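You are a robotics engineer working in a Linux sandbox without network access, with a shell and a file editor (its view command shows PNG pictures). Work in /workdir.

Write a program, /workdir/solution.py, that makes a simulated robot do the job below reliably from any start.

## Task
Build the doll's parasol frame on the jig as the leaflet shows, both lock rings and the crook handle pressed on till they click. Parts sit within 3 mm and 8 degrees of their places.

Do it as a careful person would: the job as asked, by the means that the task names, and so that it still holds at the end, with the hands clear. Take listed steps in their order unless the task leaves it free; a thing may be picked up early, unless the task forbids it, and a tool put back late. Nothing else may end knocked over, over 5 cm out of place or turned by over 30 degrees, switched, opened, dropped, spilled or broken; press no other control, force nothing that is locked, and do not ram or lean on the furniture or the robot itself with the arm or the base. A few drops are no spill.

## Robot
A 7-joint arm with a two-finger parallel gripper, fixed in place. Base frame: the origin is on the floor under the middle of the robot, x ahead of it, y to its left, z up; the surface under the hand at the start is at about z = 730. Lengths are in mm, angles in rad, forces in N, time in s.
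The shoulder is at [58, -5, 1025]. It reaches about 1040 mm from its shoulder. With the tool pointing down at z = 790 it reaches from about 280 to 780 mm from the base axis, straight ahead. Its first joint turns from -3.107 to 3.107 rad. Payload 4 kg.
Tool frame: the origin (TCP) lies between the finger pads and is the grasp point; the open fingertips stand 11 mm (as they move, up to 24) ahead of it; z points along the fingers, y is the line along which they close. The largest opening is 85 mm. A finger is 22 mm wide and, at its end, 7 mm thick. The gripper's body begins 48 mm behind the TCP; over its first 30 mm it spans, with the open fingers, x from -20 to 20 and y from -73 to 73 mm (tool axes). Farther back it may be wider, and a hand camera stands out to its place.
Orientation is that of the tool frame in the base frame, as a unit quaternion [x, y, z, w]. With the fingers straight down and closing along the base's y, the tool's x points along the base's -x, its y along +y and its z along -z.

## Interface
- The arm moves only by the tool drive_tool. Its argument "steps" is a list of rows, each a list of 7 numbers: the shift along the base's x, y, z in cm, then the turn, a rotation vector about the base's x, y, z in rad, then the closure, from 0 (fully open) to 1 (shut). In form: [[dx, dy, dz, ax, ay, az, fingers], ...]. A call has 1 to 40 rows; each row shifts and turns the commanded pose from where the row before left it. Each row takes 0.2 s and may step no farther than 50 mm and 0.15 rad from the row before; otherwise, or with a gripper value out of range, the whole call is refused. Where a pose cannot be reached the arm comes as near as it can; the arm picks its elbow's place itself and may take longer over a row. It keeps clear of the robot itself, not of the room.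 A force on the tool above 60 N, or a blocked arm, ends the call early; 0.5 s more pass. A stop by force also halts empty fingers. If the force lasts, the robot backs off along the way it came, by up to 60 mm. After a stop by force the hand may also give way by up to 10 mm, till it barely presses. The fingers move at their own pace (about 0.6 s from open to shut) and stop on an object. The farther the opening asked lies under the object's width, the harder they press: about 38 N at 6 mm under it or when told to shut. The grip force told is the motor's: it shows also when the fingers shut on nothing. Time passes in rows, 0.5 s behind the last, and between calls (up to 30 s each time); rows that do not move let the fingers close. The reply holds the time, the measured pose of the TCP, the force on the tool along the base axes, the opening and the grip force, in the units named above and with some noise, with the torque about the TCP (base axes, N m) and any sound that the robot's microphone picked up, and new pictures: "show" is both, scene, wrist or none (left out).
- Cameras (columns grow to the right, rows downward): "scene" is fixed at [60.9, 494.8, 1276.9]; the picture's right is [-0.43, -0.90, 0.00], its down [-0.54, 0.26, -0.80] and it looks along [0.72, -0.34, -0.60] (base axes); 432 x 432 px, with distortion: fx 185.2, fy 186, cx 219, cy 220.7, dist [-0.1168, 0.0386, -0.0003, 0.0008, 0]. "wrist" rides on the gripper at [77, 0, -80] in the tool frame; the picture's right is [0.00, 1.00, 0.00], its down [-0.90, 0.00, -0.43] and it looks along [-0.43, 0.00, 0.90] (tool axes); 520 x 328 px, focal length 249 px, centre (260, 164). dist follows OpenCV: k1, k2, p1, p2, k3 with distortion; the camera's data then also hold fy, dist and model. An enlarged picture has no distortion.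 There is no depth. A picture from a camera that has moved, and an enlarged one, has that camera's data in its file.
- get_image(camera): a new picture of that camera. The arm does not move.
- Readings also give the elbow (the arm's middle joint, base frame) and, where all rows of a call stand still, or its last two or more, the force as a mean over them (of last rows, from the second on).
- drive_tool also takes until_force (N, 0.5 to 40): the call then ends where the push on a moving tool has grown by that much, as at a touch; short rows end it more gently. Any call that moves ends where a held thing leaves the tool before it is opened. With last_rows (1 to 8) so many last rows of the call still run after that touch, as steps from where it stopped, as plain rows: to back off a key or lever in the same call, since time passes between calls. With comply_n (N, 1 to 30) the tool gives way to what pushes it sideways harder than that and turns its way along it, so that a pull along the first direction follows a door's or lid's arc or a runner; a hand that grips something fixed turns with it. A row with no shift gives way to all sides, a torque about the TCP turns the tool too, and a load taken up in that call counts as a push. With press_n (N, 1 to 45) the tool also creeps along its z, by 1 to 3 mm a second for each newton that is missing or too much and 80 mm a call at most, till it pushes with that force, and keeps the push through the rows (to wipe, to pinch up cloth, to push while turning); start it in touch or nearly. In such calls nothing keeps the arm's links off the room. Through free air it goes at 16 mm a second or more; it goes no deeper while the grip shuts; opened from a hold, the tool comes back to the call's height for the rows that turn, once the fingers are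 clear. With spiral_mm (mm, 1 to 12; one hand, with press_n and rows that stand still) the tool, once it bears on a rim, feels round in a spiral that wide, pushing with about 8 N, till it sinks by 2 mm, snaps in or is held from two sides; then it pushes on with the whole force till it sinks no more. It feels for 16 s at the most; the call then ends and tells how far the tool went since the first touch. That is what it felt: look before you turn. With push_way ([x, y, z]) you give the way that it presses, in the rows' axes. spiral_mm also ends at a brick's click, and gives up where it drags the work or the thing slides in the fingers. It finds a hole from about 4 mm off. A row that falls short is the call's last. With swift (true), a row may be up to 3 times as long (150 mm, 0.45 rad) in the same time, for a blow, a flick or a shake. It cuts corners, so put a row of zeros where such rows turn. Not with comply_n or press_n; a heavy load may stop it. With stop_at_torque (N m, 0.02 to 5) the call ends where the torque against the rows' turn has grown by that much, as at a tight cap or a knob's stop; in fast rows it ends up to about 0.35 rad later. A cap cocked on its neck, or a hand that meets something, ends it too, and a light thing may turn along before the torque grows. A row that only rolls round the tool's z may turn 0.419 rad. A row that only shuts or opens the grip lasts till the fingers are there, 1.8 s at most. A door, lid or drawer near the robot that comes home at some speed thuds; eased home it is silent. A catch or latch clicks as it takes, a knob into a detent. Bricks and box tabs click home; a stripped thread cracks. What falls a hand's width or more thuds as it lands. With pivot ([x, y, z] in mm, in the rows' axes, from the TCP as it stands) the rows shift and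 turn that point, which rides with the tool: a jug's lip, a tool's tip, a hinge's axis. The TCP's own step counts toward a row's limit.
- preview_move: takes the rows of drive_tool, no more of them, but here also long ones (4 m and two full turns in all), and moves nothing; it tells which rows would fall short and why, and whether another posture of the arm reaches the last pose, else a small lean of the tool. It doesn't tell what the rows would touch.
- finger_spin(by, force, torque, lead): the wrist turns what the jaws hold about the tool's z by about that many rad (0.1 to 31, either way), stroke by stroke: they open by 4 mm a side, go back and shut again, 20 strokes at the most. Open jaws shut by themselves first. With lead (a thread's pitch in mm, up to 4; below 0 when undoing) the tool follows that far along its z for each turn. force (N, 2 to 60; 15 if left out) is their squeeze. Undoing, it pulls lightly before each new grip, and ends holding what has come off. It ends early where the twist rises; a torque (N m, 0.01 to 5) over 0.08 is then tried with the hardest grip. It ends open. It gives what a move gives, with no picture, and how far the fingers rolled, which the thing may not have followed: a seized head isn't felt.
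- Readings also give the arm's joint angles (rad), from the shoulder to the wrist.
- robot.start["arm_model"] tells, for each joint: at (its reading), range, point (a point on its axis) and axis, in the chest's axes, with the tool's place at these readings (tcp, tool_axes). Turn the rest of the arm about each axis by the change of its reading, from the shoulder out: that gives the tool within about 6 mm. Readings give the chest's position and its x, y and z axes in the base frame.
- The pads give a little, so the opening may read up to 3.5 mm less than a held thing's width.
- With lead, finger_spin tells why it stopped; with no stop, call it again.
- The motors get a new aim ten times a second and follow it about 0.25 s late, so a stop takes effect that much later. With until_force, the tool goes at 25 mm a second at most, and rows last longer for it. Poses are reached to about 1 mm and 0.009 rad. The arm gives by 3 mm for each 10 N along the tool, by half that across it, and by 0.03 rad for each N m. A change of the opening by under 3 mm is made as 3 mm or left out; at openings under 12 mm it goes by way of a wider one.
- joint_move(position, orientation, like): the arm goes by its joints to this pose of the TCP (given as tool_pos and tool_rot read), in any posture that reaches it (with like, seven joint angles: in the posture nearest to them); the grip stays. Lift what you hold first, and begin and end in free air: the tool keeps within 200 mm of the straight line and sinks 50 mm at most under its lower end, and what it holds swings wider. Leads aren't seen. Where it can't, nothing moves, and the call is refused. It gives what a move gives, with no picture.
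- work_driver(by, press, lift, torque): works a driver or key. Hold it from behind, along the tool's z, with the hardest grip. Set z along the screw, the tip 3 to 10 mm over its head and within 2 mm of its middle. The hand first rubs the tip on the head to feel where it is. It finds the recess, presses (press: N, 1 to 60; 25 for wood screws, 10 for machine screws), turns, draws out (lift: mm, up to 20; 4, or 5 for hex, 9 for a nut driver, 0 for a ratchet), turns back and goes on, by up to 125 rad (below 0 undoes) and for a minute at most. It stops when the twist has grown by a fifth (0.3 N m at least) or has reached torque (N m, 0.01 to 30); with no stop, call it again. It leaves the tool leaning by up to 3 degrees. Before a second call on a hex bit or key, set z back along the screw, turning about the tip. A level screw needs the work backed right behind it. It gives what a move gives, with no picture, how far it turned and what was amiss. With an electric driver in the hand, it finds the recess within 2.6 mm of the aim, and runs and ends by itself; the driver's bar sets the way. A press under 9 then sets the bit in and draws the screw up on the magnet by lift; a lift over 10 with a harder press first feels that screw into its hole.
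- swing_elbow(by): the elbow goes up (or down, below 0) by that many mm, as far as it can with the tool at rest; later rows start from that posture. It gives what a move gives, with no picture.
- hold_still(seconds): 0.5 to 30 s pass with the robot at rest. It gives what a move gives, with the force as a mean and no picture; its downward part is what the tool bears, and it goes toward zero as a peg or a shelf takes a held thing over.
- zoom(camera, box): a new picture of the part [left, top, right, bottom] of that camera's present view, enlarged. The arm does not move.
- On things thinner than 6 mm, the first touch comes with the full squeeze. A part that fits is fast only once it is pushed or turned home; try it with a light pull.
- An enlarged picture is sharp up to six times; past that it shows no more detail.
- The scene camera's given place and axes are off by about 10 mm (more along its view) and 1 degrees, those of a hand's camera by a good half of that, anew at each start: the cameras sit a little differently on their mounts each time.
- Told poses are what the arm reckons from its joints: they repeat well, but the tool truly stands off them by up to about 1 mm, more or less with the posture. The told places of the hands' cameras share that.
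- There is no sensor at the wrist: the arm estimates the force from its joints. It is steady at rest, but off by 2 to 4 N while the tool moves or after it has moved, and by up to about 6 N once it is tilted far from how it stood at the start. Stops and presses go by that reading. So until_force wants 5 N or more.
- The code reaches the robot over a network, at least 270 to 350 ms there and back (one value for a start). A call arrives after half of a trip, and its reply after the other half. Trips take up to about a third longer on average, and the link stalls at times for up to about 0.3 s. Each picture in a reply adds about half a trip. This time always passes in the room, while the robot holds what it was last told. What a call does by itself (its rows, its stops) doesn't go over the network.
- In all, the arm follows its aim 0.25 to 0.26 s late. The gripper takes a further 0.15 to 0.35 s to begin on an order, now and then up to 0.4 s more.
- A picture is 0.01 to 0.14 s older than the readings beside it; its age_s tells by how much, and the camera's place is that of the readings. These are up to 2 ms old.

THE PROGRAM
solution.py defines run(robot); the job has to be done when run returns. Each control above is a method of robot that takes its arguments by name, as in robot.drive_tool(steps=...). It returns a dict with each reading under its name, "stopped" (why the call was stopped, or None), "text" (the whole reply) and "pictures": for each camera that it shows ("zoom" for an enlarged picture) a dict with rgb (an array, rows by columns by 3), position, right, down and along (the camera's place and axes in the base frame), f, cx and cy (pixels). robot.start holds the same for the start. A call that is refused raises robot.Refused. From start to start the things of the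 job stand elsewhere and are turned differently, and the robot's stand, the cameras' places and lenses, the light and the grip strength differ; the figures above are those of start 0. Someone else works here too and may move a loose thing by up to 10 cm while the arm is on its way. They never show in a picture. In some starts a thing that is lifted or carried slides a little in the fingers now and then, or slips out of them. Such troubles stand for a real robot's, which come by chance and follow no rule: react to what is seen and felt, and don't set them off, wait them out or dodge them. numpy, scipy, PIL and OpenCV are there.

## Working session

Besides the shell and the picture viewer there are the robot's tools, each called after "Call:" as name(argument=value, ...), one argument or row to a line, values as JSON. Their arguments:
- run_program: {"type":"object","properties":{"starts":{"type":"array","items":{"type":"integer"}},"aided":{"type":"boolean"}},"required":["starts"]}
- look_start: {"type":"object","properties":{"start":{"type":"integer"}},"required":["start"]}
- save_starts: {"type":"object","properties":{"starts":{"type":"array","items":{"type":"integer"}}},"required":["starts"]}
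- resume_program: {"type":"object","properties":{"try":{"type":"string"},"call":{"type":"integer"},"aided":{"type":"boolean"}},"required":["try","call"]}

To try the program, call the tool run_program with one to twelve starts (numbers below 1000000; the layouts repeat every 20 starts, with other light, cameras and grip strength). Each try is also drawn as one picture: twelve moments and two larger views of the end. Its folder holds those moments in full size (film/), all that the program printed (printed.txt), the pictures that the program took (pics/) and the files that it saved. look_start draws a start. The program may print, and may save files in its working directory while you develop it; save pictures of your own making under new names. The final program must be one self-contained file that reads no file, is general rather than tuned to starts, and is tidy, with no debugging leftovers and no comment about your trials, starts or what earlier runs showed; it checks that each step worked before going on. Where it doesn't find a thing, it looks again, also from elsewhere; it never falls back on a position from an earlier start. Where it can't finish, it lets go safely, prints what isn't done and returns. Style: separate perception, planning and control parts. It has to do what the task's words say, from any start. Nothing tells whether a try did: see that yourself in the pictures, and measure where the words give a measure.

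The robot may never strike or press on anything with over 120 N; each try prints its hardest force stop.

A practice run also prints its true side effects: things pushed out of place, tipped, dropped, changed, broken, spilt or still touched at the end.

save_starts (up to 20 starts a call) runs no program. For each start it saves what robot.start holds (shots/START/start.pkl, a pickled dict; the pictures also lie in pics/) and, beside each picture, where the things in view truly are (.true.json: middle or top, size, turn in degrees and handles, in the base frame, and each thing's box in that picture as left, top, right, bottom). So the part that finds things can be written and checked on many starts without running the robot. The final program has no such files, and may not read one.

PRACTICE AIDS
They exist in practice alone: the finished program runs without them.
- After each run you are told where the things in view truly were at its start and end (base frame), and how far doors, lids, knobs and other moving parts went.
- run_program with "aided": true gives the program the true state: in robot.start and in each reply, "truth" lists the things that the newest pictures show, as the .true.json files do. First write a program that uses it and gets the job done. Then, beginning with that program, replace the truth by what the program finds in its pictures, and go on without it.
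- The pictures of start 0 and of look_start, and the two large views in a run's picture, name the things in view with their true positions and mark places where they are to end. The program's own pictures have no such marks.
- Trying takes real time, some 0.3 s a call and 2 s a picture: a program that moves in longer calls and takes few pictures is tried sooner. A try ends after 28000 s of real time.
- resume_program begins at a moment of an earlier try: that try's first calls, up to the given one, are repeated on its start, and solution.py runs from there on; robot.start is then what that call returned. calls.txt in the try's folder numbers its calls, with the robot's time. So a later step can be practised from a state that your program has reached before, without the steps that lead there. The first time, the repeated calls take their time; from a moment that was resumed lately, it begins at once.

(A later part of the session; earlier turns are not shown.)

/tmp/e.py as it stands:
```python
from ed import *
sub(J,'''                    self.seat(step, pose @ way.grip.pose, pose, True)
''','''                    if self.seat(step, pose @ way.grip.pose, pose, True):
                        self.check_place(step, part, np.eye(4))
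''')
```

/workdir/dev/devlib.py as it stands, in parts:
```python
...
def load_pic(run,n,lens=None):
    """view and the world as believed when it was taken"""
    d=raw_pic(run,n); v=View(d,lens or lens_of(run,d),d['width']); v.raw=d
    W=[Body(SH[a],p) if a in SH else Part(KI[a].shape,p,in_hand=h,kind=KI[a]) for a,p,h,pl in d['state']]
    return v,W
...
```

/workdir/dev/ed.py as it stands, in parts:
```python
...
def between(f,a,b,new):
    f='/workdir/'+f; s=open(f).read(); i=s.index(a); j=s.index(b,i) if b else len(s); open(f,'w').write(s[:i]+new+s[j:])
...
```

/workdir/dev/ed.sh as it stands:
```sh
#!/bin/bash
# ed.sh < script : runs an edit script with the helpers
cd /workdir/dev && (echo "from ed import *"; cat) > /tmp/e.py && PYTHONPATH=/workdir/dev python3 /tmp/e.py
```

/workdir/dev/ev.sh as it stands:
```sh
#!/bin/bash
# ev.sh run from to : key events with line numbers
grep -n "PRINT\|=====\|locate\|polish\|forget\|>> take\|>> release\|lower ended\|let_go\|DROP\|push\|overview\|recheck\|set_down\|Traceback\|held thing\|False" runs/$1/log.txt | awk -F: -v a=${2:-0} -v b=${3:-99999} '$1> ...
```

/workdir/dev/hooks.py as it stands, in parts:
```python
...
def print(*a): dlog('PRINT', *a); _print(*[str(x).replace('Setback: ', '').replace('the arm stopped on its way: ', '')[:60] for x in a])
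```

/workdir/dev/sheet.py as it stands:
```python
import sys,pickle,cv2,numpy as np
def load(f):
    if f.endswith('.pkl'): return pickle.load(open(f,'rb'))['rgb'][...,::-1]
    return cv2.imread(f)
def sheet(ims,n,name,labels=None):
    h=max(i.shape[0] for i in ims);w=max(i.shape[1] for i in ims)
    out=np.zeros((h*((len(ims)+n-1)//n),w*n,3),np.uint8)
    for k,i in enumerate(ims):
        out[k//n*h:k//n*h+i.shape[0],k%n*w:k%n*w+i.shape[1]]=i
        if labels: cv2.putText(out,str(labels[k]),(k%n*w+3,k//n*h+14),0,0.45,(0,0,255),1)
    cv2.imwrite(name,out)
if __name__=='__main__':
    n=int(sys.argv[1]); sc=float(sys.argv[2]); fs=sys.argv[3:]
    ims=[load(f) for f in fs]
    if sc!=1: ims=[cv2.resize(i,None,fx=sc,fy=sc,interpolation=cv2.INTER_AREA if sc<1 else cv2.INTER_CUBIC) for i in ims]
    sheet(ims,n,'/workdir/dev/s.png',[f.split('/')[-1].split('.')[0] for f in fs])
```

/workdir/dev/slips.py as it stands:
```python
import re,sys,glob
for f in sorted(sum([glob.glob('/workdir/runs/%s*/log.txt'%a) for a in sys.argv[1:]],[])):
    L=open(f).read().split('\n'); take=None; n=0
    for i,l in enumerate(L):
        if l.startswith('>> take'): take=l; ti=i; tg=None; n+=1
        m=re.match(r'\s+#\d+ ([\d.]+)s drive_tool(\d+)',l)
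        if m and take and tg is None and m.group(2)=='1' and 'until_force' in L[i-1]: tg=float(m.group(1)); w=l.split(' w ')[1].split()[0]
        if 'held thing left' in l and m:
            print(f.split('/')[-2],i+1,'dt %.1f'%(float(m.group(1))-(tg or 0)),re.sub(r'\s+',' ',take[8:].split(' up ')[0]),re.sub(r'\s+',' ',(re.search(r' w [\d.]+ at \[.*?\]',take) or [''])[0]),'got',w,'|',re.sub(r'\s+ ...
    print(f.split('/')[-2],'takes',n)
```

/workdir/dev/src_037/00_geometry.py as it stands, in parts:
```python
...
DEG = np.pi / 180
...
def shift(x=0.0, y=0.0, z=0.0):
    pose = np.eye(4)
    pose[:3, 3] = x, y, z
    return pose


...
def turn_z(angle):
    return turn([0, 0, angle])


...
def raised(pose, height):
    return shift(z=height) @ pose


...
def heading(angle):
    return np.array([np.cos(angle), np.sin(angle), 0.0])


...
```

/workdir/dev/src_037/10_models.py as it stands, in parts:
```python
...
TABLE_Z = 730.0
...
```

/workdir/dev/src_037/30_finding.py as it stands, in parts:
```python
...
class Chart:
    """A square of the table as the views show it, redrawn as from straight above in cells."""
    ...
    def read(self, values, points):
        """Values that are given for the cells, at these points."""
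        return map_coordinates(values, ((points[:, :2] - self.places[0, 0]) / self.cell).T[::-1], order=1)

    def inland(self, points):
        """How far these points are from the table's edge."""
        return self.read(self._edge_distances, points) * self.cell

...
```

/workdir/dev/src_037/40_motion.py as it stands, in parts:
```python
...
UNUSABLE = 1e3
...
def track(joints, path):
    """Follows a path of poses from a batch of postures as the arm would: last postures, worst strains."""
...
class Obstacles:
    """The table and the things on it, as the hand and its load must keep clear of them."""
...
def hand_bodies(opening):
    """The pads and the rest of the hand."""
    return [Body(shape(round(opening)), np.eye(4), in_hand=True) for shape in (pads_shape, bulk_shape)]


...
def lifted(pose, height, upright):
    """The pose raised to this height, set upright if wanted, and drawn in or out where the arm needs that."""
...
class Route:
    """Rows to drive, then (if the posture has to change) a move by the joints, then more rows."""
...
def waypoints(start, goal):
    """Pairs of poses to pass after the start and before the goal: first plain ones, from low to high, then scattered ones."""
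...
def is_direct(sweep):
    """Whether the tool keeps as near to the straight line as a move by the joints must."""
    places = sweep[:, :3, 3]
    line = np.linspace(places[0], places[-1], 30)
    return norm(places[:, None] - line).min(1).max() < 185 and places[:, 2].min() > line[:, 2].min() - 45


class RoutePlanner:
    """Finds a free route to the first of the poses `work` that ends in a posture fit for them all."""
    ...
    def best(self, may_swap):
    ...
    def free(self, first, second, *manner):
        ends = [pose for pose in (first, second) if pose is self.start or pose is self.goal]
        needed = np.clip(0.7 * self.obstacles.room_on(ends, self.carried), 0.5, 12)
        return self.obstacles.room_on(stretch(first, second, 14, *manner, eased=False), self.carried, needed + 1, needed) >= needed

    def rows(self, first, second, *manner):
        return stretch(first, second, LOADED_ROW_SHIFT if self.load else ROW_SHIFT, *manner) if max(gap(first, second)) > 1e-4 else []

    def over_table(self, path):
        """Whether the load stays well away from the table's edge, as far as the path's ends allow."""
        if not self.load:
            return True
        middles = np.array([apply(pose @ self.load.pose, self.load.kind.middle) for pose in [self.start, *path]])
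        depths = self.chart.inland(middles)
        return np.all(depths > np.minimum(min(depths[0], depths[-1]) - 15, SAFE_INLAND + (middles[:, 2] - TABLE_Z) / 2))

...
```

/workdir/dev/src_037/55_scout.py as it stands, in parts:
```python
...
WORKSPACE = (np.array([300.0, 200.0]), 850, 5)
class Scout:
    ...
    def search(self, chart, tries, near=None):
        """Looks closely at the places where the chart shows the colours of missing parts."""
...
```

```bash
cd /workdir && W=200 dev/ev.sh 037_start120 | tail -32; ls -la --time-style=full-iso runs/037_start1{20,27,32,36,23,28}/log.txt | awk '{print $7,$9}'; for s in 120 127 132 136 123 128 130 133; do stat -c '%y %n' runs/037_start$s/v001.pkl; done
```

```text
142:take rib at [579 414 760] up [0 0 1] w 5.0 at [52 0 17] z [-0.07 0 -1 ] cost 0.0 waycost 0.4
157:<< lower ended 0.6 False
158:release at [566 128 774] up [-0.01 0 1 ] tool z [-0.06 -0.04 -1 ]
165:= 4 rib
166:take rib at [575 447 760] up [0 0 1] w 5.0 at [52 0 17] z [-0.07 0 -1 ] cost 0.0 waycost 0.5
181:<< lower ended 0.5 False
182:release at [552 136 774] up [-0.01 0 1 ] tool z [0 -0.08 -1 ]
189:= 5 rib
190:take rib at [572 481 760] up [0 0 1] w 5.0 at [52 0 17] z [-0.07 0 -1 ] cost 0.0 waycost 1.0
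205:<< lower ended 0.3 False
206:release at [538 129 774] up [-0.01 0 1 ] tool z [0.07 -0.03 -1 ]
213:= 6 rib
214:take rib at [569 515 760] up [0 0 1] w 5.0 at [50 0 17] z [0 0 -1] cost 0.0 waycost 1.3
222: #140 376.1s drive_tool39 up159 pos [532.2 495.8 902 ] F [1.8 -0.8 0.3] w 0.0 stopped in row 6: the held thing left the tool heard: thud
224:PRINT the arm stopped on its way: stopped in row 6: the held thing left the tool; the commanded pose is now the measured one
226:forget rib [22 0 13]
242:recheck 
247:fit38 polish stretcher none mid [415.48 500.08 755.44] up [0 -0.04 1 ] moved 106 | 0.19/0.14 rival 0.18/90 0.18/90
248:forget stretcher [432 502 755]
254:fit39 locate rib FOUND mid [546.08 518.44 751.18] up [-0.1 -0.85 -0.51] | 1.03/0.74/0 1.03/0.74/0* 1.03/0.74/0 1.03/0.74/0 0.99/0.70/154 0.77/0.48/10
257:fit40 polish rib FOUND mid [546.12 518.33 751.28] up [-0.1 -0.85 -0.52] moved 0 | 1.00/0.71 rival 0.96/154 0.96/154
264:fit41 locate stretcher none mid [614.58 285.24 788.65] up [-0.4 0.91 0.12] | 0.47/0.45/0 0.47/0.45/6 0.47/0.45/1 0.47/0.45/2 0.47/0.45/1 0.46/0.45/92
270:fit42 locate stretcher none mid [541.9 260.76 772.04] up [-0.92 0.34 -0.19] | 0.30/0.27/0 0.28/0.25/9 0.28/0.26/90 0.26/0.23/10 0.25/0.21/5 0.23/0.21/90
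271:overview 
287:fit43 locate stretcher none mid [529.37 101.15 759.21] up [-0.19 0.71 -0.68] | 0.10/0.08/0 0.10/0.08/90 0.10/0.08/3 0.10/0.08/92 0.10/0.08/91 0.10/0.08/91
293:fit44 locate stretcher none mid [518.18 122.34 759.95] up [0.48 -0.26 0.84] | 0.17/0.11/0 0.16/0.10/8 0.16/0.10/8 0.15/0.09/8 0.15/0.09/8 0.14/0.08/12
294:= 6 rib
295:take rib at [546 518 751] up [-0.1 -0.85 -0.52] w 8.8 at [29 -22 -6] z [0.53 0.82 0.23] cost 5.0 askew waycost 1.7
303:set_down 
312:<< lower ended -2.0 False
313:release at [434 -405 739] up [0 -1 0] tool z [0.46 0.26 -0.85]
317:forget rib [495 -365 739]
10:18:09.990907157 runs/037_start120/log.txt
11:03:22.734785330 runs/037_start123/log.txt
10:44:04.374837351 runs/037_start127/log.txt
11:07:53.950773150 runs/037_start128/log.txt
10:21:04.722899310 runs/037_start132/log.txt
10:30:29.154873962 runs/037_start136/log.txt
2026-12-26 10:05:15.296966270 +0000 runs/037_start120/v001.pkl
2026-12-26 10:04:56.602942787 +0000 runs/037_start127/v001.pkl
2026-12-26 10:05:15.011884578 +0000 runs/037_start132/v001.pkl
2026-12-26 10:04:56.712002185 +0000 runs/037_start136/v001.pkl
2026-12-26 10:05:12.609118732 +0000 runs/037_start123/v001.pkl
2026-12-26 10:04:39.969420166 +0000 runs/037_start128/v001.pkl
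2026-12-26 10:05:15.221242779 +0000 runs/037_start130/v001.pkl
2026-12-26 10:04:55.807044952 +0000 runs/037_start133/v001.pkl
```

```bash
cd /workdir && cat > dev/carry.py <<'E'
import sys,glob,re,numpy as np
for r in sorted(sum([glob.glob('/workdir/runs/%s*'%a) for a in sys.argv[1:]],[])):
    out={}; step=None; z=None; carrying=False
    for l in open(r+'/log.txt'):
        m=re.match(r'>> advance =+ (\d+)',l)
        if m: step=int(m.group(1)); carrying=False
        if l.startswith('>> take') and step not in out: carrying=True; out[step]=0
        m=re.match(r'\s+#\d+ \S+ (\w+?)\d* ?(up(-?\d+))? .*?pos \[\s*(\S+)\s+(\S+)\s+(\S+?)\s*\]',l)
        if m:
            if carrying and float(re.search(r' w ([\d.]+)',l).group(1))<60 and z is not None and 'hold' in out.get('s',''): 
                out[step]=max(out[step],z+int(m.group(3) or 0)-730)
                if m.group(1)=='joint_move': out[step]=-abs(out[step]) if False else out[step]+0.5
            z=float(m.group(6))
            if 'drive_tool1 ' in l and carrying: out['s']='hold'
        if 'sight' in l or 'PRINT' in l: carrying=False; out['s']=''
    print(r.split('/')[-1][4:].ljust(9),' '.join('%3d'%out.get(k,0) for k in range(20)))
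E
python3 dev/carry.py 032 037; python3 dev/slips.py 2>&1 | tail -30 | cut -c1-170
```

```text
start101  232 240  84  83  84  85 240 290 237 253 290 111 111 106 111 111 290 235 239 281
start102  232 240  84  85  86  89  83 289 237 254 290 111 111 111 111 110 290 235 240 278
start104  231  84  83  84  84  84  86 291 237 255 290 111 111 111 111 111 290 233 240 278
start105  232 240  84  83  85  89 241 291 237 254 290 111 112 107 106 111 290 233 240 278
start106  249 240  85  84  85  90  83 290 236 291 241 112 111 111 112 111 291 233 240 277
start108  232   0   0   0   0   0   0   0   0   0   0   0   0   0   0   0   0   0   0   0
start109  248 240  84  83  85  89  83 290 235 254 290 111 111 112 112 111 290 233 240 278
start111  231 240  83  85  85  83  81 290 237 254 290 112 111 111 111 113 291 233 241 278
start113  231 240  84  84  85  85 240 290 236 254 240 112 112 107 111 111 290 233 240 278
start114  231  85  83  84  85  86 240 290 236 254 290 111 111 107 106 110 290 233 241 106
start115  248 240  85  84  84  84 241 290 237 256 290 111 111 106 111 111 290 232 241 278
start117  248 240  85  84  85  85 240 290 237 256 240 111 111 107 111 110 291 235 240 277
start120  232 240  85  84  85  83 240   0   0   0   0   0   0   0   0   0   0   0   0   0
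start123  249 241  83  86  85  90 239 291 237 255 290 111 113 111 111 111 290 233 240 278
start126  249 240  83  83  84  89  83 290 236 254 239 111 111 111 111  83 290 232 241 278
start127  249 241  83  84  83  83 240 290 235 254 290 111 111   0   0   0   0   0   0   0
start128  232 240  85  85  83  85 240   0   0   0   0   0   0   0   0   0   0   0   0   0
start130  248 241  84  85  84  89  82 289 234 254 289 110 111 106 111 111 290  65 239 278
start132  249 241 241  85  86  90  83 290 237 254  83   0   0   0   0   0   0   0   0   0
start133  231  81  84  85  84  85  90 290 237 255 240 111 111 106 110 111 291 233 240 277
start134  231  85  84  85  85  86 241 290 236 254 291 111 111 106 107 112 290 232 240 279
start136  247 239 240  86  84  82  81 291 237   0   0   0   0   0   0   0   0   0   0   0
start138  249 240 241  85  85  90  83 290 237 255 239 111 113 111 110 111 290 233 240 279
start139  232 240  84  84  85  89  82 290 237 255 290 111 111 111 112 111 290 233 239 278
```

```bash
cd /workdir && cat dev/slips.py; python3 dev/slips.py 02 03 2>&1 | cut -c1-150 | tail -70
```

```text
import re,sys,glob
for f in sorted(sum([glob.glob('/workdir/runs/%s*/log.txt'%a) for a in sys.argv[1:]],[])):
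    L=open(f).read().split('\n'); take=None; n=0
    for i,l in enumerate(L):
        if l.startswith('>> take'): take=l; ti=i; tg=None; n+=1
        m=re.match(r'\s+#\d+ ([\d.]+)s drive_tool(\d+)',l)
        if m and take and tg is None and m.group(2)=='1' and 'until_force' in L[i-1]: tg=float(m.group(1)); w=l.split(' w ')[1].split()[0]
        if 'held thing left' in l and m:
            print(f.split('/')[-2],i+1,'dt %.1f'%(float(m.group(1))-(tg or 0)),re.sub(r'\s+',' ',take[8:].split(' up ')[0]),re.sub(r'\s+',' ',(re.search(r' w [\d.]+ at \[.*?\]',take) or [''])[0]),'got',w,'|',re.sub(r'\s+',' ',re.search(r'pos \[.*?\]',l).group(0)),re.search(r'row \d+',l).group(0),'of',m.group(2))
    print(f.split('/')[-2],'takes',n)
023_start3 689 dt 2.0 stretcher at [148. 597. 755.]  w 3.9 at [ 38. -0. -20.] got 4.0 | pos [145.7 595.2 813.2] row 6 of 6
023_start3 865 dt 4.5 stretcher at [ 38. 678. 755.]  w 3.9 at [38. 0. 20.] got 4.0 | pos [ 63.1 595.9 819.2] row 5 of 10
023_start3 913 dt 2.0 stretcher at [ 42. 656. 755.]  w 3.9 at [ 53. -0. -20.] got 4.0 | pos [ 52. 665.4 814. ] row 6 of 6
023_start3 takes 30
023_start6 623 dt 14.0 rib at [664. 266. 746.]  w 7.7 at [136. -25. 0.] got 7.9 | pos [ 575.7 -261.7 860. ] row 40 of 40
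023_start6 takes 14
024_start3 takes 4
025_start11 takes 22
025_start4 takes 20
025_start5 takes 21
025_start6 takes 21
025_start8 takes 23
025_start9 takes 21
026_start12 323 dt 7.5 lock ring at [546. 242. 752.]  w 50.0 at [ 5. 0. 25.] got 49.9 | pos [ 471.2 337.1 1021.4] row 16 of 30
026_start12 takes 25
026_start13 takes 20
026_start14 341 dt 1.6 stretcher at [449. 405. 755.]  w 3.9 at [38. 0. 20.] got 3.8 | pos [445.4 405.1 808.6] row 5 of 6
026_start14 takes 21
026_start16 takes 22
026_start18 takes 5
026_start19 takes 21
027_start0 takes 21
027_start10 243 dt 6.1 rib at [580. 405. 760.]  w 5.0 at [52. 0. 17.] got 4.8 | pos [554.6 403.8 942.9] row 7 of 37
027_start10 349 dt 5.3 sleeve at [581. -71. 753.]  w 17.6 at [18. 0. 29.] got 18.1 | pos [572.3 -88.7 931.4] row 6 of 20
027_start10 takes 25
027_start12 305 dt 6.4 sleeve at [531. 350. 753.]  w 17.6 at [18. 0. 29.] got 17.7 | pos [465.3 394.3 966.4] row 13 of 20
027_start12 419 dt 1.7 stretcher at [ 76. 613. 755.]  w 3.9 at [40. 0. 20.] got 3.9 | pos [ 75.7 611.8 811.2] row 6 of 6
027_start12 477 dt 4.2 stretcher at [ 51. 636. 755.]  w 3.9 at [38. 0. 20.] got 3.9 | pos [127.8 617. 820.7] row 5 of 15
027_start12 620 dt 1.5 lock ring at [546. 242. 752.]  w 50.0 at [ 5. 0. 25.] got 49.9 | pos [549. 237.8 804.5] row 5 of 6
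027_start12 takes 25
027_start18 285 dt 7.6 lock ring at [562. -72. 752.]  w 50.0 at [ 8. 0. 24.] got 49.5 | pos [ 595.6 159.8 1020.5] row 21 of 26
027_start18 568 dt 2.0 stretcher at [476. 581. 755.]  w 3.9 at [40. 0. 20.] got 3.9 | pos [475.7 580.7 813.3] row 6 of 6
027_start18 takes 24
027_start3 480 dt 4.8 stretcher at [ 38. 678. 755.]  w 3.9 at [40. 0. 20.] got 4.0 | pos [120.8 611.5 820.8] row 7 of 23
027_start3 takes 21
027_start7 takes 20
028_start18 takes 2
029_start18 takes 5
030_start18 takes 1
031_start18 takes 3
032_start101 takes 20
032_start102 201 dt 5.5 rib at [624. 542. 760.]  w 5.0 at [90. 0. 23.] got 4.8 | pos [570.4 417.6 817.2] row 9 of 22
032_start102 430 dt 5.8 stretcher at [484. 408. 755.]  w 3.9 at [40. 0. 20.] got 4.0 | pos [483.4 407.6 929.1] row 6 of 33
032_start102 468 dt 5.7 stretcher at [481. 407. 756.]  w 5.8 at [ 84. -20. 0.] got 6.0 | pos [522.5 401.7 910.7] row 7 of 39
032_start102 599 dt 4.6 stretcher at [486. 544. 755.]  w 3.9 at [40. 0. 20.] got 4.0 | pos [486.5 493.8 816.9] row 4 of 22
032_start102 takes 26
032_start104 takes 20
032_start105 takes 20
032_start106 takes 22
032_start108 80 dt 18.6 notch at [392. -94. 749.]  w 50.1 at [ 8. 0. 24.] got 50.7 | pos [552.6 177.2 822.9] row 34 of 40
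032_start108 88 dt 30.0 notch at [392. -94. 749.]  w 50.1 at [ 8. 0. 24.] got 50.7 | pos [ 457.6 -340.3 854.3] row 21 of 22
032_start108 takes 1
032_start109 279 dt 4.5 lock ring at [513. -73. 752.]  w 50.0 at [ 8. 0. 24.] got 49.7 | pos [511.6 -80.7 904.5] row 6 of 27
032_start109 takes 22
032_start111 takes 22
032_start113 270 dt 6.6 lock ring at [513. -73. 752.]  w 50.0 at [ 8. 0. 24.] got 49.5 | pos [ 527.4 39.2 1021.4] row 16 of 26
032_start113 651 dt 4.6 crook handle at [ 653. -164. 774.]  w 13.0 at [ 4. 0. 58.] got 13.2 | pos [612.3 -24.8 904.7] row 8 of 17
032_start113 takes 22
032_start114 602 dt 2.3 crook handle at [ 603. -164. 774.]  w 13.0 at [ 4. 0. 58.] got 13.2 | pos [ 602.3 -152.4 836.5] row 6 of 6
032_start114 663 dt 8.2 crook handle at [ 418. -357. 737.]  w 13.0 at [ -0. -21. 26.] got 13.6 | pos [462.4 31.8 930.8] row 24 of 32
032_start114 takes 24
032_start115 takes 20
032_start117 146 dt 5.1 rib at [147. 676. 760.]  w 5.0 at [52. 0. 17.] got 4.9 | pos [256.2 577.5 813.5] row 8 of 13
032_start117 takes 21
033_start114 takes 3
Traceback (most recent call last):
  File "/workdir/dev/slips.py", line 9, in <module>
    print(f.split('/')[-2],i+1,'dt %.1f'%(float(m.group(1))-(tg or 0)),re.sub(r'\s+',' ',take[8:].split(' up ')[0]),re.sub(r'\s+',' ',(re.search(r' w 
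                                                                                         ~~~~^^^^
TypeError: 'NoneType' object is not subscriptable
```

```bash
cd /workdir && cat > dev/routes.py <<'E'
"""re-plans recorded rod carries"""
from devlib import *
import re
def cases(runs):
    for r in sorted(sum([glob.glob('/workdir/runs/%s*'%a) for a in runs],[])):
        run=r.split('/')[-1]; L=open(r+'/log.txt').read().split('\n'); pics=[]; take=None
        for l in L:
            m=re.match(r'\s+pic(\d+) .* q \[(.*)\]',l)
            if m: pics.append((int(m.group(1)),np.array(m.group(2).split(),float)))
            if re.match(r'fit\d+ take (rib|stretcher) True',l): take=pics[-1]; top=0
            if 'PRINT' in l: take=None
            m=re.search(r'drive_tool\d+ up(\d+)',l)
            if m and take: top=max(top,int(m.group(1)))
            if re.match(r'fit\d+ sight',l) and take:
                if top>70: yield run,take,pics[-1],top
                take=None
charts={}
for run,(n0,q0),(n1,q1),top in cases(sys.argv[1:]):
    v0,W0=load_pic(run,n0); v1,W1=load_pic(run,n1)
    if run not in charts: charts={run:Chart([load_pic(run,k,v0.lens)[0] for k in range(1,12)],*WORKSPACE)}; charts[run].inland(np.zeros((1,3)))
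    held=[b for b in W1 if b.in_hand][0]; things=[b for b in W1 if not b.in_hand]
    start=v0.tool; goal=v1.tool; q=track(q0[None],[start])[0][0]
    work=[goal,raised(goal,-22)]
    t=time.process_time()
    R=RoutePlanner(start,q,work,Obstacles(things),hand_bodies(5)+[held],charts[run]).best(True)
    P=np.array([p[:3,3] for p in [start,*R.first,*R.last]]) if R else None
    print(run,n0,held.kind.name,'was',top,'goal',goal[:3,3].round(),'->',R and 'top %.0f rows %d swap %s'%(P[:,2].max()-730,len(P),bool(R.swap)),'cpu %.1f'%(time.process_time()-t),flush=True)
E
cd dev && python3 routes.py 037_start12 032_start10 2>&1 | cut -c1-120
```

```text
032_start101 26 rib was 159 goal [460. 393. 814.] -> top 240 rows 31 swap False cpu 3.8
032_start101 41 rib was 157 goal [383. 331. 815.] -> top 240 rows 40 swap False cpu 2.6
032_start101 58 stretcher was 207 goal [455. 396. 842.] -> top 290 rows 35 swap False cpu 2.7
032_start102 27 rib was 159 goal [551. 102. 814.] -> top 240 rows 32 swap False cpu 2.7
032_start102 56 rib was 159 goal [492. 136. 814.] -> top 240 rows 39 swap False cpu 4.4
032_start102 84 stretcher was 226 goal [551. 121. 852.] -> top 290 rows 37 swap False cpu 1.9
032_start104 55 stretcher was 207 goal [348. 360. 842.] -> top 290 rows 36 swap False cpu 3.3
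032_start105 26 rib was 159 goal [551. 102. 814.] -> top 240 rows 33 swap False cpu 3.4
032_start105 41 rib was 154 goal [460. 118. 820.] -> top 240 rows 40 swap False cpu 3.1
032_start105 55 stretcher was 207 goal [551. 110. 842.] -> top 290 rows 36 swap False cpu 3.0
032_start106 26 rib was 159 goal [602.  53. 814.] -> top 240 rows 31 swap False cpu 2.6
032_start106 43 rib was 159 goal [543.  86. 815.] -> top 240 rows 37 swap False cpu 3.2
032_start106 57 stretcher was 158 goal [601.  59. 841.] -> top 240 rows 32 swap False cpu 2.7
032_start109 26 rib was 159 goal [553. 102. 814.] -> top 240 rows 32 swap False cpu 3.2
032_start109 43 rib was 159 goal [495. 137. 815.] -> top 240 rows 40 swap False cpu 4.1
032_start109 66 stretcher was 207 goal [552. 109. 841.] -> top 290 rows 35 swap False cpu 3.0
037_start120 26 rib was 159 goal [550.  52. 814.] -> top 240 rows 31 swap False cpu 3.6
037_start120 63 rib was 204 goal [ 461. -390.  788.] -> top 290 rows 60 swap False cpu 3.4
037_start123 26 rib was 160 goal [421. 427. 814.] -> top 240 rows 33 swap False cpu 2.9
037_start123 41 rib was 154 goal [347. 371. 819.] -> top 240 rows 40 swap False cpu 3.1
037_start123 55 stretcher was 207 goal [418. 431. 842.] -> top 290 rows 36 swap False cpu 2.7
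037_start126 26 rib was 158 goal [603.  53. 814.] -> top 240 rows 32 swap False cpu 3.5
037_start126 43 rib was 159 goal [544.  87. 814.] -> top 240 rows 37 swap False cpu 3.8
037_start126 64 stretcher was 157 goal [602.  59. 841.] -> top 240 rows 32 swap False cpu 3.2
037_start127 26 rib was 159 goal [459. 390. 814.] -> top 240 rows 31 swap False cpu 3.2
037_start127 41 rib was 157 goal [383. 332. 815.] -> top 240 rows 40 swap False cpu 2.7
037_start127 56 stretcher was 207 goal [454. 397. 841.] -> top 290 rows 34 swap False cpu 2.6
037_start128 26 rib was 159 goal [553. 102. 813.] -> top 240 rows 31 swap False cpu 2.9
```

```bash
cd /workdir && dev/ed.sh <<'E'
between(O,'def waypoints(start, goal):','def is_direct(sweep):','''def waypoints(start, goal, loaded):
    """Pairs of poses to pass after the start and before the goal: first plain ones, from low to high, then scattered ones.
    A load should have no long way to fall: before it goes high, low ways that come at the goal from aside are tried."""
    lowest, random = max(start[2, 3], goal[2, 3]), np.random.default_rng(0)
    heights = [lowest] + [height for height in TABLE_Z + np.array([90, 130, 180, 240, 290, 340]) if height > lowest + 15]

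    def beside(pose, height, scatter):
        return lifted(shift(*random.normal(0, scatter, 2)) @ pose @ turn_z(random.normal(0, scatter / 200)), height, random.random() < 0.5)

    plain = [(start, goal)] + [(lifted(start, height, upright), lifted(goal, height, upright))
                               for upright, height in itertools.product((False, True), heights)]
    low = [(above, over) for above, over in plain if loaded and over[2, 3] < LOW_CARRY]
    aside = [(above, shift(*(length * heading(angle))) @ over)
             for above, over in low[1:3] for length in (60, 120) for angle in np.arange(0, 360, 45) * DEG]
    yield low + aside + plain
    yield [(beside(start, height, scatter), beside(goal, height, 70)) for scatter in (0, 0, 0, 60, 60) for height in heights]


''')
sub(O,'SAFE_INLAND = 50.0\n','SAFE_INLAND, LOW_CARRY = 50.0, TABLE_Z + 140\n')
sub(O,'waypoints(self.start, self.goal):','waypoints(self.start, self.goal, bool(self.load)):')
sub(O,'if bow and not (self.load and above[2, 3] < TABLE_Z + 140):','if bow and not (self.load and above[2, 3] < LOW_CARRY):')
between(O,'            path = self.rows(self.start, above) + self.rows(above, over, long_way, bow)','    def by_joints','''            path = self.rows(self.start, above) + self.rows(above, over, long_way, bow) + self.rows(over, self.goal)
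            if self.over_table(path) and self.free(above, over, long_way, bow):
                arrived, on_way = track(self.joints, path)
                at_work = track(arrived, self.work)[1][0] if on_way[0] < self.bearable else UNUSABLE
                if at_work < max(self.easiest + 1.2, 6):
                    yield Route(path), at_work < self.easiest + 1.2

''')
E
cd dev && python3 routes.py 037_start12 032_start101 2>&1 | cut -c1-120
```

```text
032_start101 26 rib was 159 goal [460. 393. 814.] -> top 130 rows 33 swap False cpu 12.9
032_start101 41 rib was 157 goal [383. 331. 815.] -> top 130 rows 35 swap False cpu 11.3
032_start101 58 stretcher was 207 goal [455. 396. 842.] -> top 112 rows 39 swap False cpu 7.1
037_start120 26 rib was 159 goal [550.  52. 814.] -> top 84 rows 25 swap False cpu 9.1
037_start120 63 rib was 204 goal [ 461. -390.  788.] -> top 130 rows 57 swap False cpu 18.9
037_start123 26 rib was 160 goal [421. 427. 814.] -> top 130 rows 28 swap False cpu 14.4
037_start123 41 rib was 154 goal [347. 371. 819.] -> top 130 rows 35 swap False cpu 9.1
037_start123 55 stretcher was 207 goal [418. 431. 842.] -> top 112 rows 31 swap False cpu 6.1
037_start126 26 rib was 158 goal [603.  53. 814.] -> top 130 rows 34 swap False cpu 17.1
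037_start126 43 rib was 159 goal [544.  87. 814.] -> top 130 rows 30 swap False cpu 7.9
037_start126 64 stretcher was 157 goal [602.  59. 841.] -> top 111 rows 39 swap False cpu 6.2
037_start127 26 rib was 159 goal [459. 390. 814.] -> top 130 rows 28 swap False cpu 12.5
037_start127 41 rib was 157 goal [383. 332. 815.] -> top 130 rows 34 swap False cpu 11.9
037_start127 56 stretcher was 207 goal [454. 397. 841.] -> top 111 rows 39 swap False cpu 7.1
037_start128 26 rib was 159 goal [553. 102. 813.] -> top 83 rows 25 swap False cpu 9.1
```

```bash
cd /workdir/dev && python3 -m cProfile -s cumtime routes.py 037_start126 2>&1 | head -40 | cut -c1-130; sed -n 1,110p ../src/00_geometry.py
```

```text
037_start126 26 rib was 158 goal [603.  53. 814.] -> top 130 rows 34 swap False cpu 21.0
037_start126 43 rib was 159 goal [544.  87. 814.] -> top 130 rows 30 swap False cpu 10.3
037_start126 64 stretcher was 157 goal [602.  59. 841.] -> top 111 rows 39 swap False cpu 9.1
         12819392 function calls (12804083 primitive calls) in 44.024 seconds

   Ordered by: cumulative time

   ncalls  tottime  percall  cumtime  percall filename:lineno(function)
    414/1    0.013    0.000   44.030   44.030 {built-in method builtins.exec}
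        1    0.003    0.003   44.030   44.030 routes.py:1(<module>)
        3    0.002    0.001   40.861   13.620 40_motion.py:256(best)
        6    0.031    0.005   33.236    5.539 40_motion.py:285(by_rows)
      646    0.032    0.000   31.537    0.049 40_motion.py:269(free)
     1292    0.261    0.000   27.367    0.021 40_motion.py:179(room_on)
    27314   12.095    0.000   27.088    0.001 40_motion.py:165(room)
     2269    0.177    0.000   11.906    0.005 40_motion.py:123(stretch)
     4538    1.057    0.000    9.818    0.002 40_motion.py:112(blend)
   711134    0.809    0.000    9.188    0.000 fromnumeric.py:2589(all)
   729309    1.323    0.000    8.533    0.000 fromnumeric.py:89(_wrapreduction_any_all)
     1749    0.021    0.000    8.490    0.005 40_motion.py:274(rows)
   995379    8.168    0.000    8.168    0.000 {method 'reduce' of 'numpy.ufunc' objects}
       57    0.010    0.000    4.552    0.080 __init__.py:1(<module>)
     9112    0.130    0.000    3.980    0.000 40_motion.py:106(side_and_slant)
   206009    0.763    0.000    3.810    0.000 00_geometry.py:34(turn)
    25236    1.405    0.000    3.396    0.000 00_geometry.py:273(clearance)
    17668    1.048    0.000    3.319    0.000 00_geometry.py:63(rotation_vector)
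    49157    0.455    0.000    3.136    0.000 10_models.py:160(tool_axes)
     8556    0.030    0.000    2.359    0.000 00_geometry.py:77(gap)
     8556    0.061    0.000    2.101    0.000 00_geometry.py:72(twist_between)
   206009    2.045    0.000    2.045    0.000 {Rodrigues}
     9112    0.196    0.000    1.946    0.000 00_geometry.py:119(swing)
    490/1    0.007    0.000    1.813    1.813 <frozen importlib._bootstrap>:1349(_find_and_load)
    489/1    0.005    0.000    1.812    1.812 <frozen importlib._bootstrap>:1304(_find_and_load_unlocked)
    470/1    0.017    0.000    1.812    1.812 <frozen importlib._bootstrap>:911(_load_unlocked)
    382/1    0.003    0.000    1.812    1.812 <frozen importlib._bootstrap_external>:1017(exec_module)
   1163/3    0.020    0.000    1.807    0.602 <frozen importlib._bootstrap>:480(_call_with_frames_removed)
        1    0.001    0.001    1.806    1.806 devlib.py:1(<module>)
    86002    0.188    0.000    1.727    0.000 00_geometry.py:87(norm)
    86002    0.729    0.000    1.519    0.000 _linalg.py:2623(norm)
   318507    1.064    0.000    1.488    0.000 _twodim_base_impl.py:176(eye)
"""Builds the doll's parasol frame on its jig.

The file has five parts: geometry, models of the things, perception, planning and control;
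the job at its end puts them together. Lengths are in mm, angles in rad, forces in N.
Poses are 4 x 4 matrices in the base frame unless their name says otherwise.
"""
import contextlib
import functools
import itertools
import re
from dataclasses import dataclass, field, replace

import cv2
import numpy as np
from scipy.ndimage import map_coordinates
from scipy.spatial import ConvexHull, KDTree
from scipy.spatial.transform import Rotation

# ======================================================================================
# Geometry
# ======================================================================================

DEG = np.pi / 180
SIXTH = np.pi / 3
UP = np.array([0.0, 0.0, 1.0])


def shift(x=0.0, y=0.0, z=0.0):
    pose = np.eye(4)
    pose[:3, 3] = x, y, z
    return pose


def turn(vector):
    pose = np.eye(4)
    pose[:3, :3] = cv2.Rodrigues(np.asarray(vector, float))[0]
    return pose


def turn_x(angle):
    return turn([angle, 0, 0])


def turn_y(angle):
    return turn([0, angle, 0])


def turn_z(angle):
    return turn([0, 0, angle])


def inverse(pose):
    result = np.eye(4)
    result[:3, :3] = pose[:3, :3].T
    result[:3, 3] = -pose[:3, :3].T @ pose[:3, 3]
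    return result


def apply(pose, points):
    return np.asarray(points, float) @ pose[:3, :3].T + pose[:3, 3]


def rotation_vector(matrix):
    return Rotation.from_matrix(matrix[:3, :3]).as_rotvec()


def nudged(pose, twist):
    """The pose moved along and turned about its own axes."""
    return pose @ shift(*twist[:3]) @ turn(twist[3:])


def twist_between(start, end):
    step = inverse(start) @ end
    return np.r_[step[:3, 3], rotation_vector(step)]


def gap(first, second):
    """Distance and angle between two poses."""
    twist = twist_between(first, second)
    return norm(twist[:3]), norm(twist[3:])


def raised(pose, height):
    return shift(z=height) @ pose


def norm(vectors):
    return np.linalg.norm(vectors, axis=-1)


def unit(vectors):
    return vectors / np.maximum(norm(vectors), 1e-9)[..., None]


def wrap(angle, period=2 * np.pi):
    return (angle + period / 2) % period - period / 2


def bearing(vector):
    return np.arctan2(vector[1], vector[0])


def heading(angle):
    return np.array([np.cos(angle), np.sin(angle), 0.0])


def yaw_of(pose):
    return bearing(pose[:3, 0])
```

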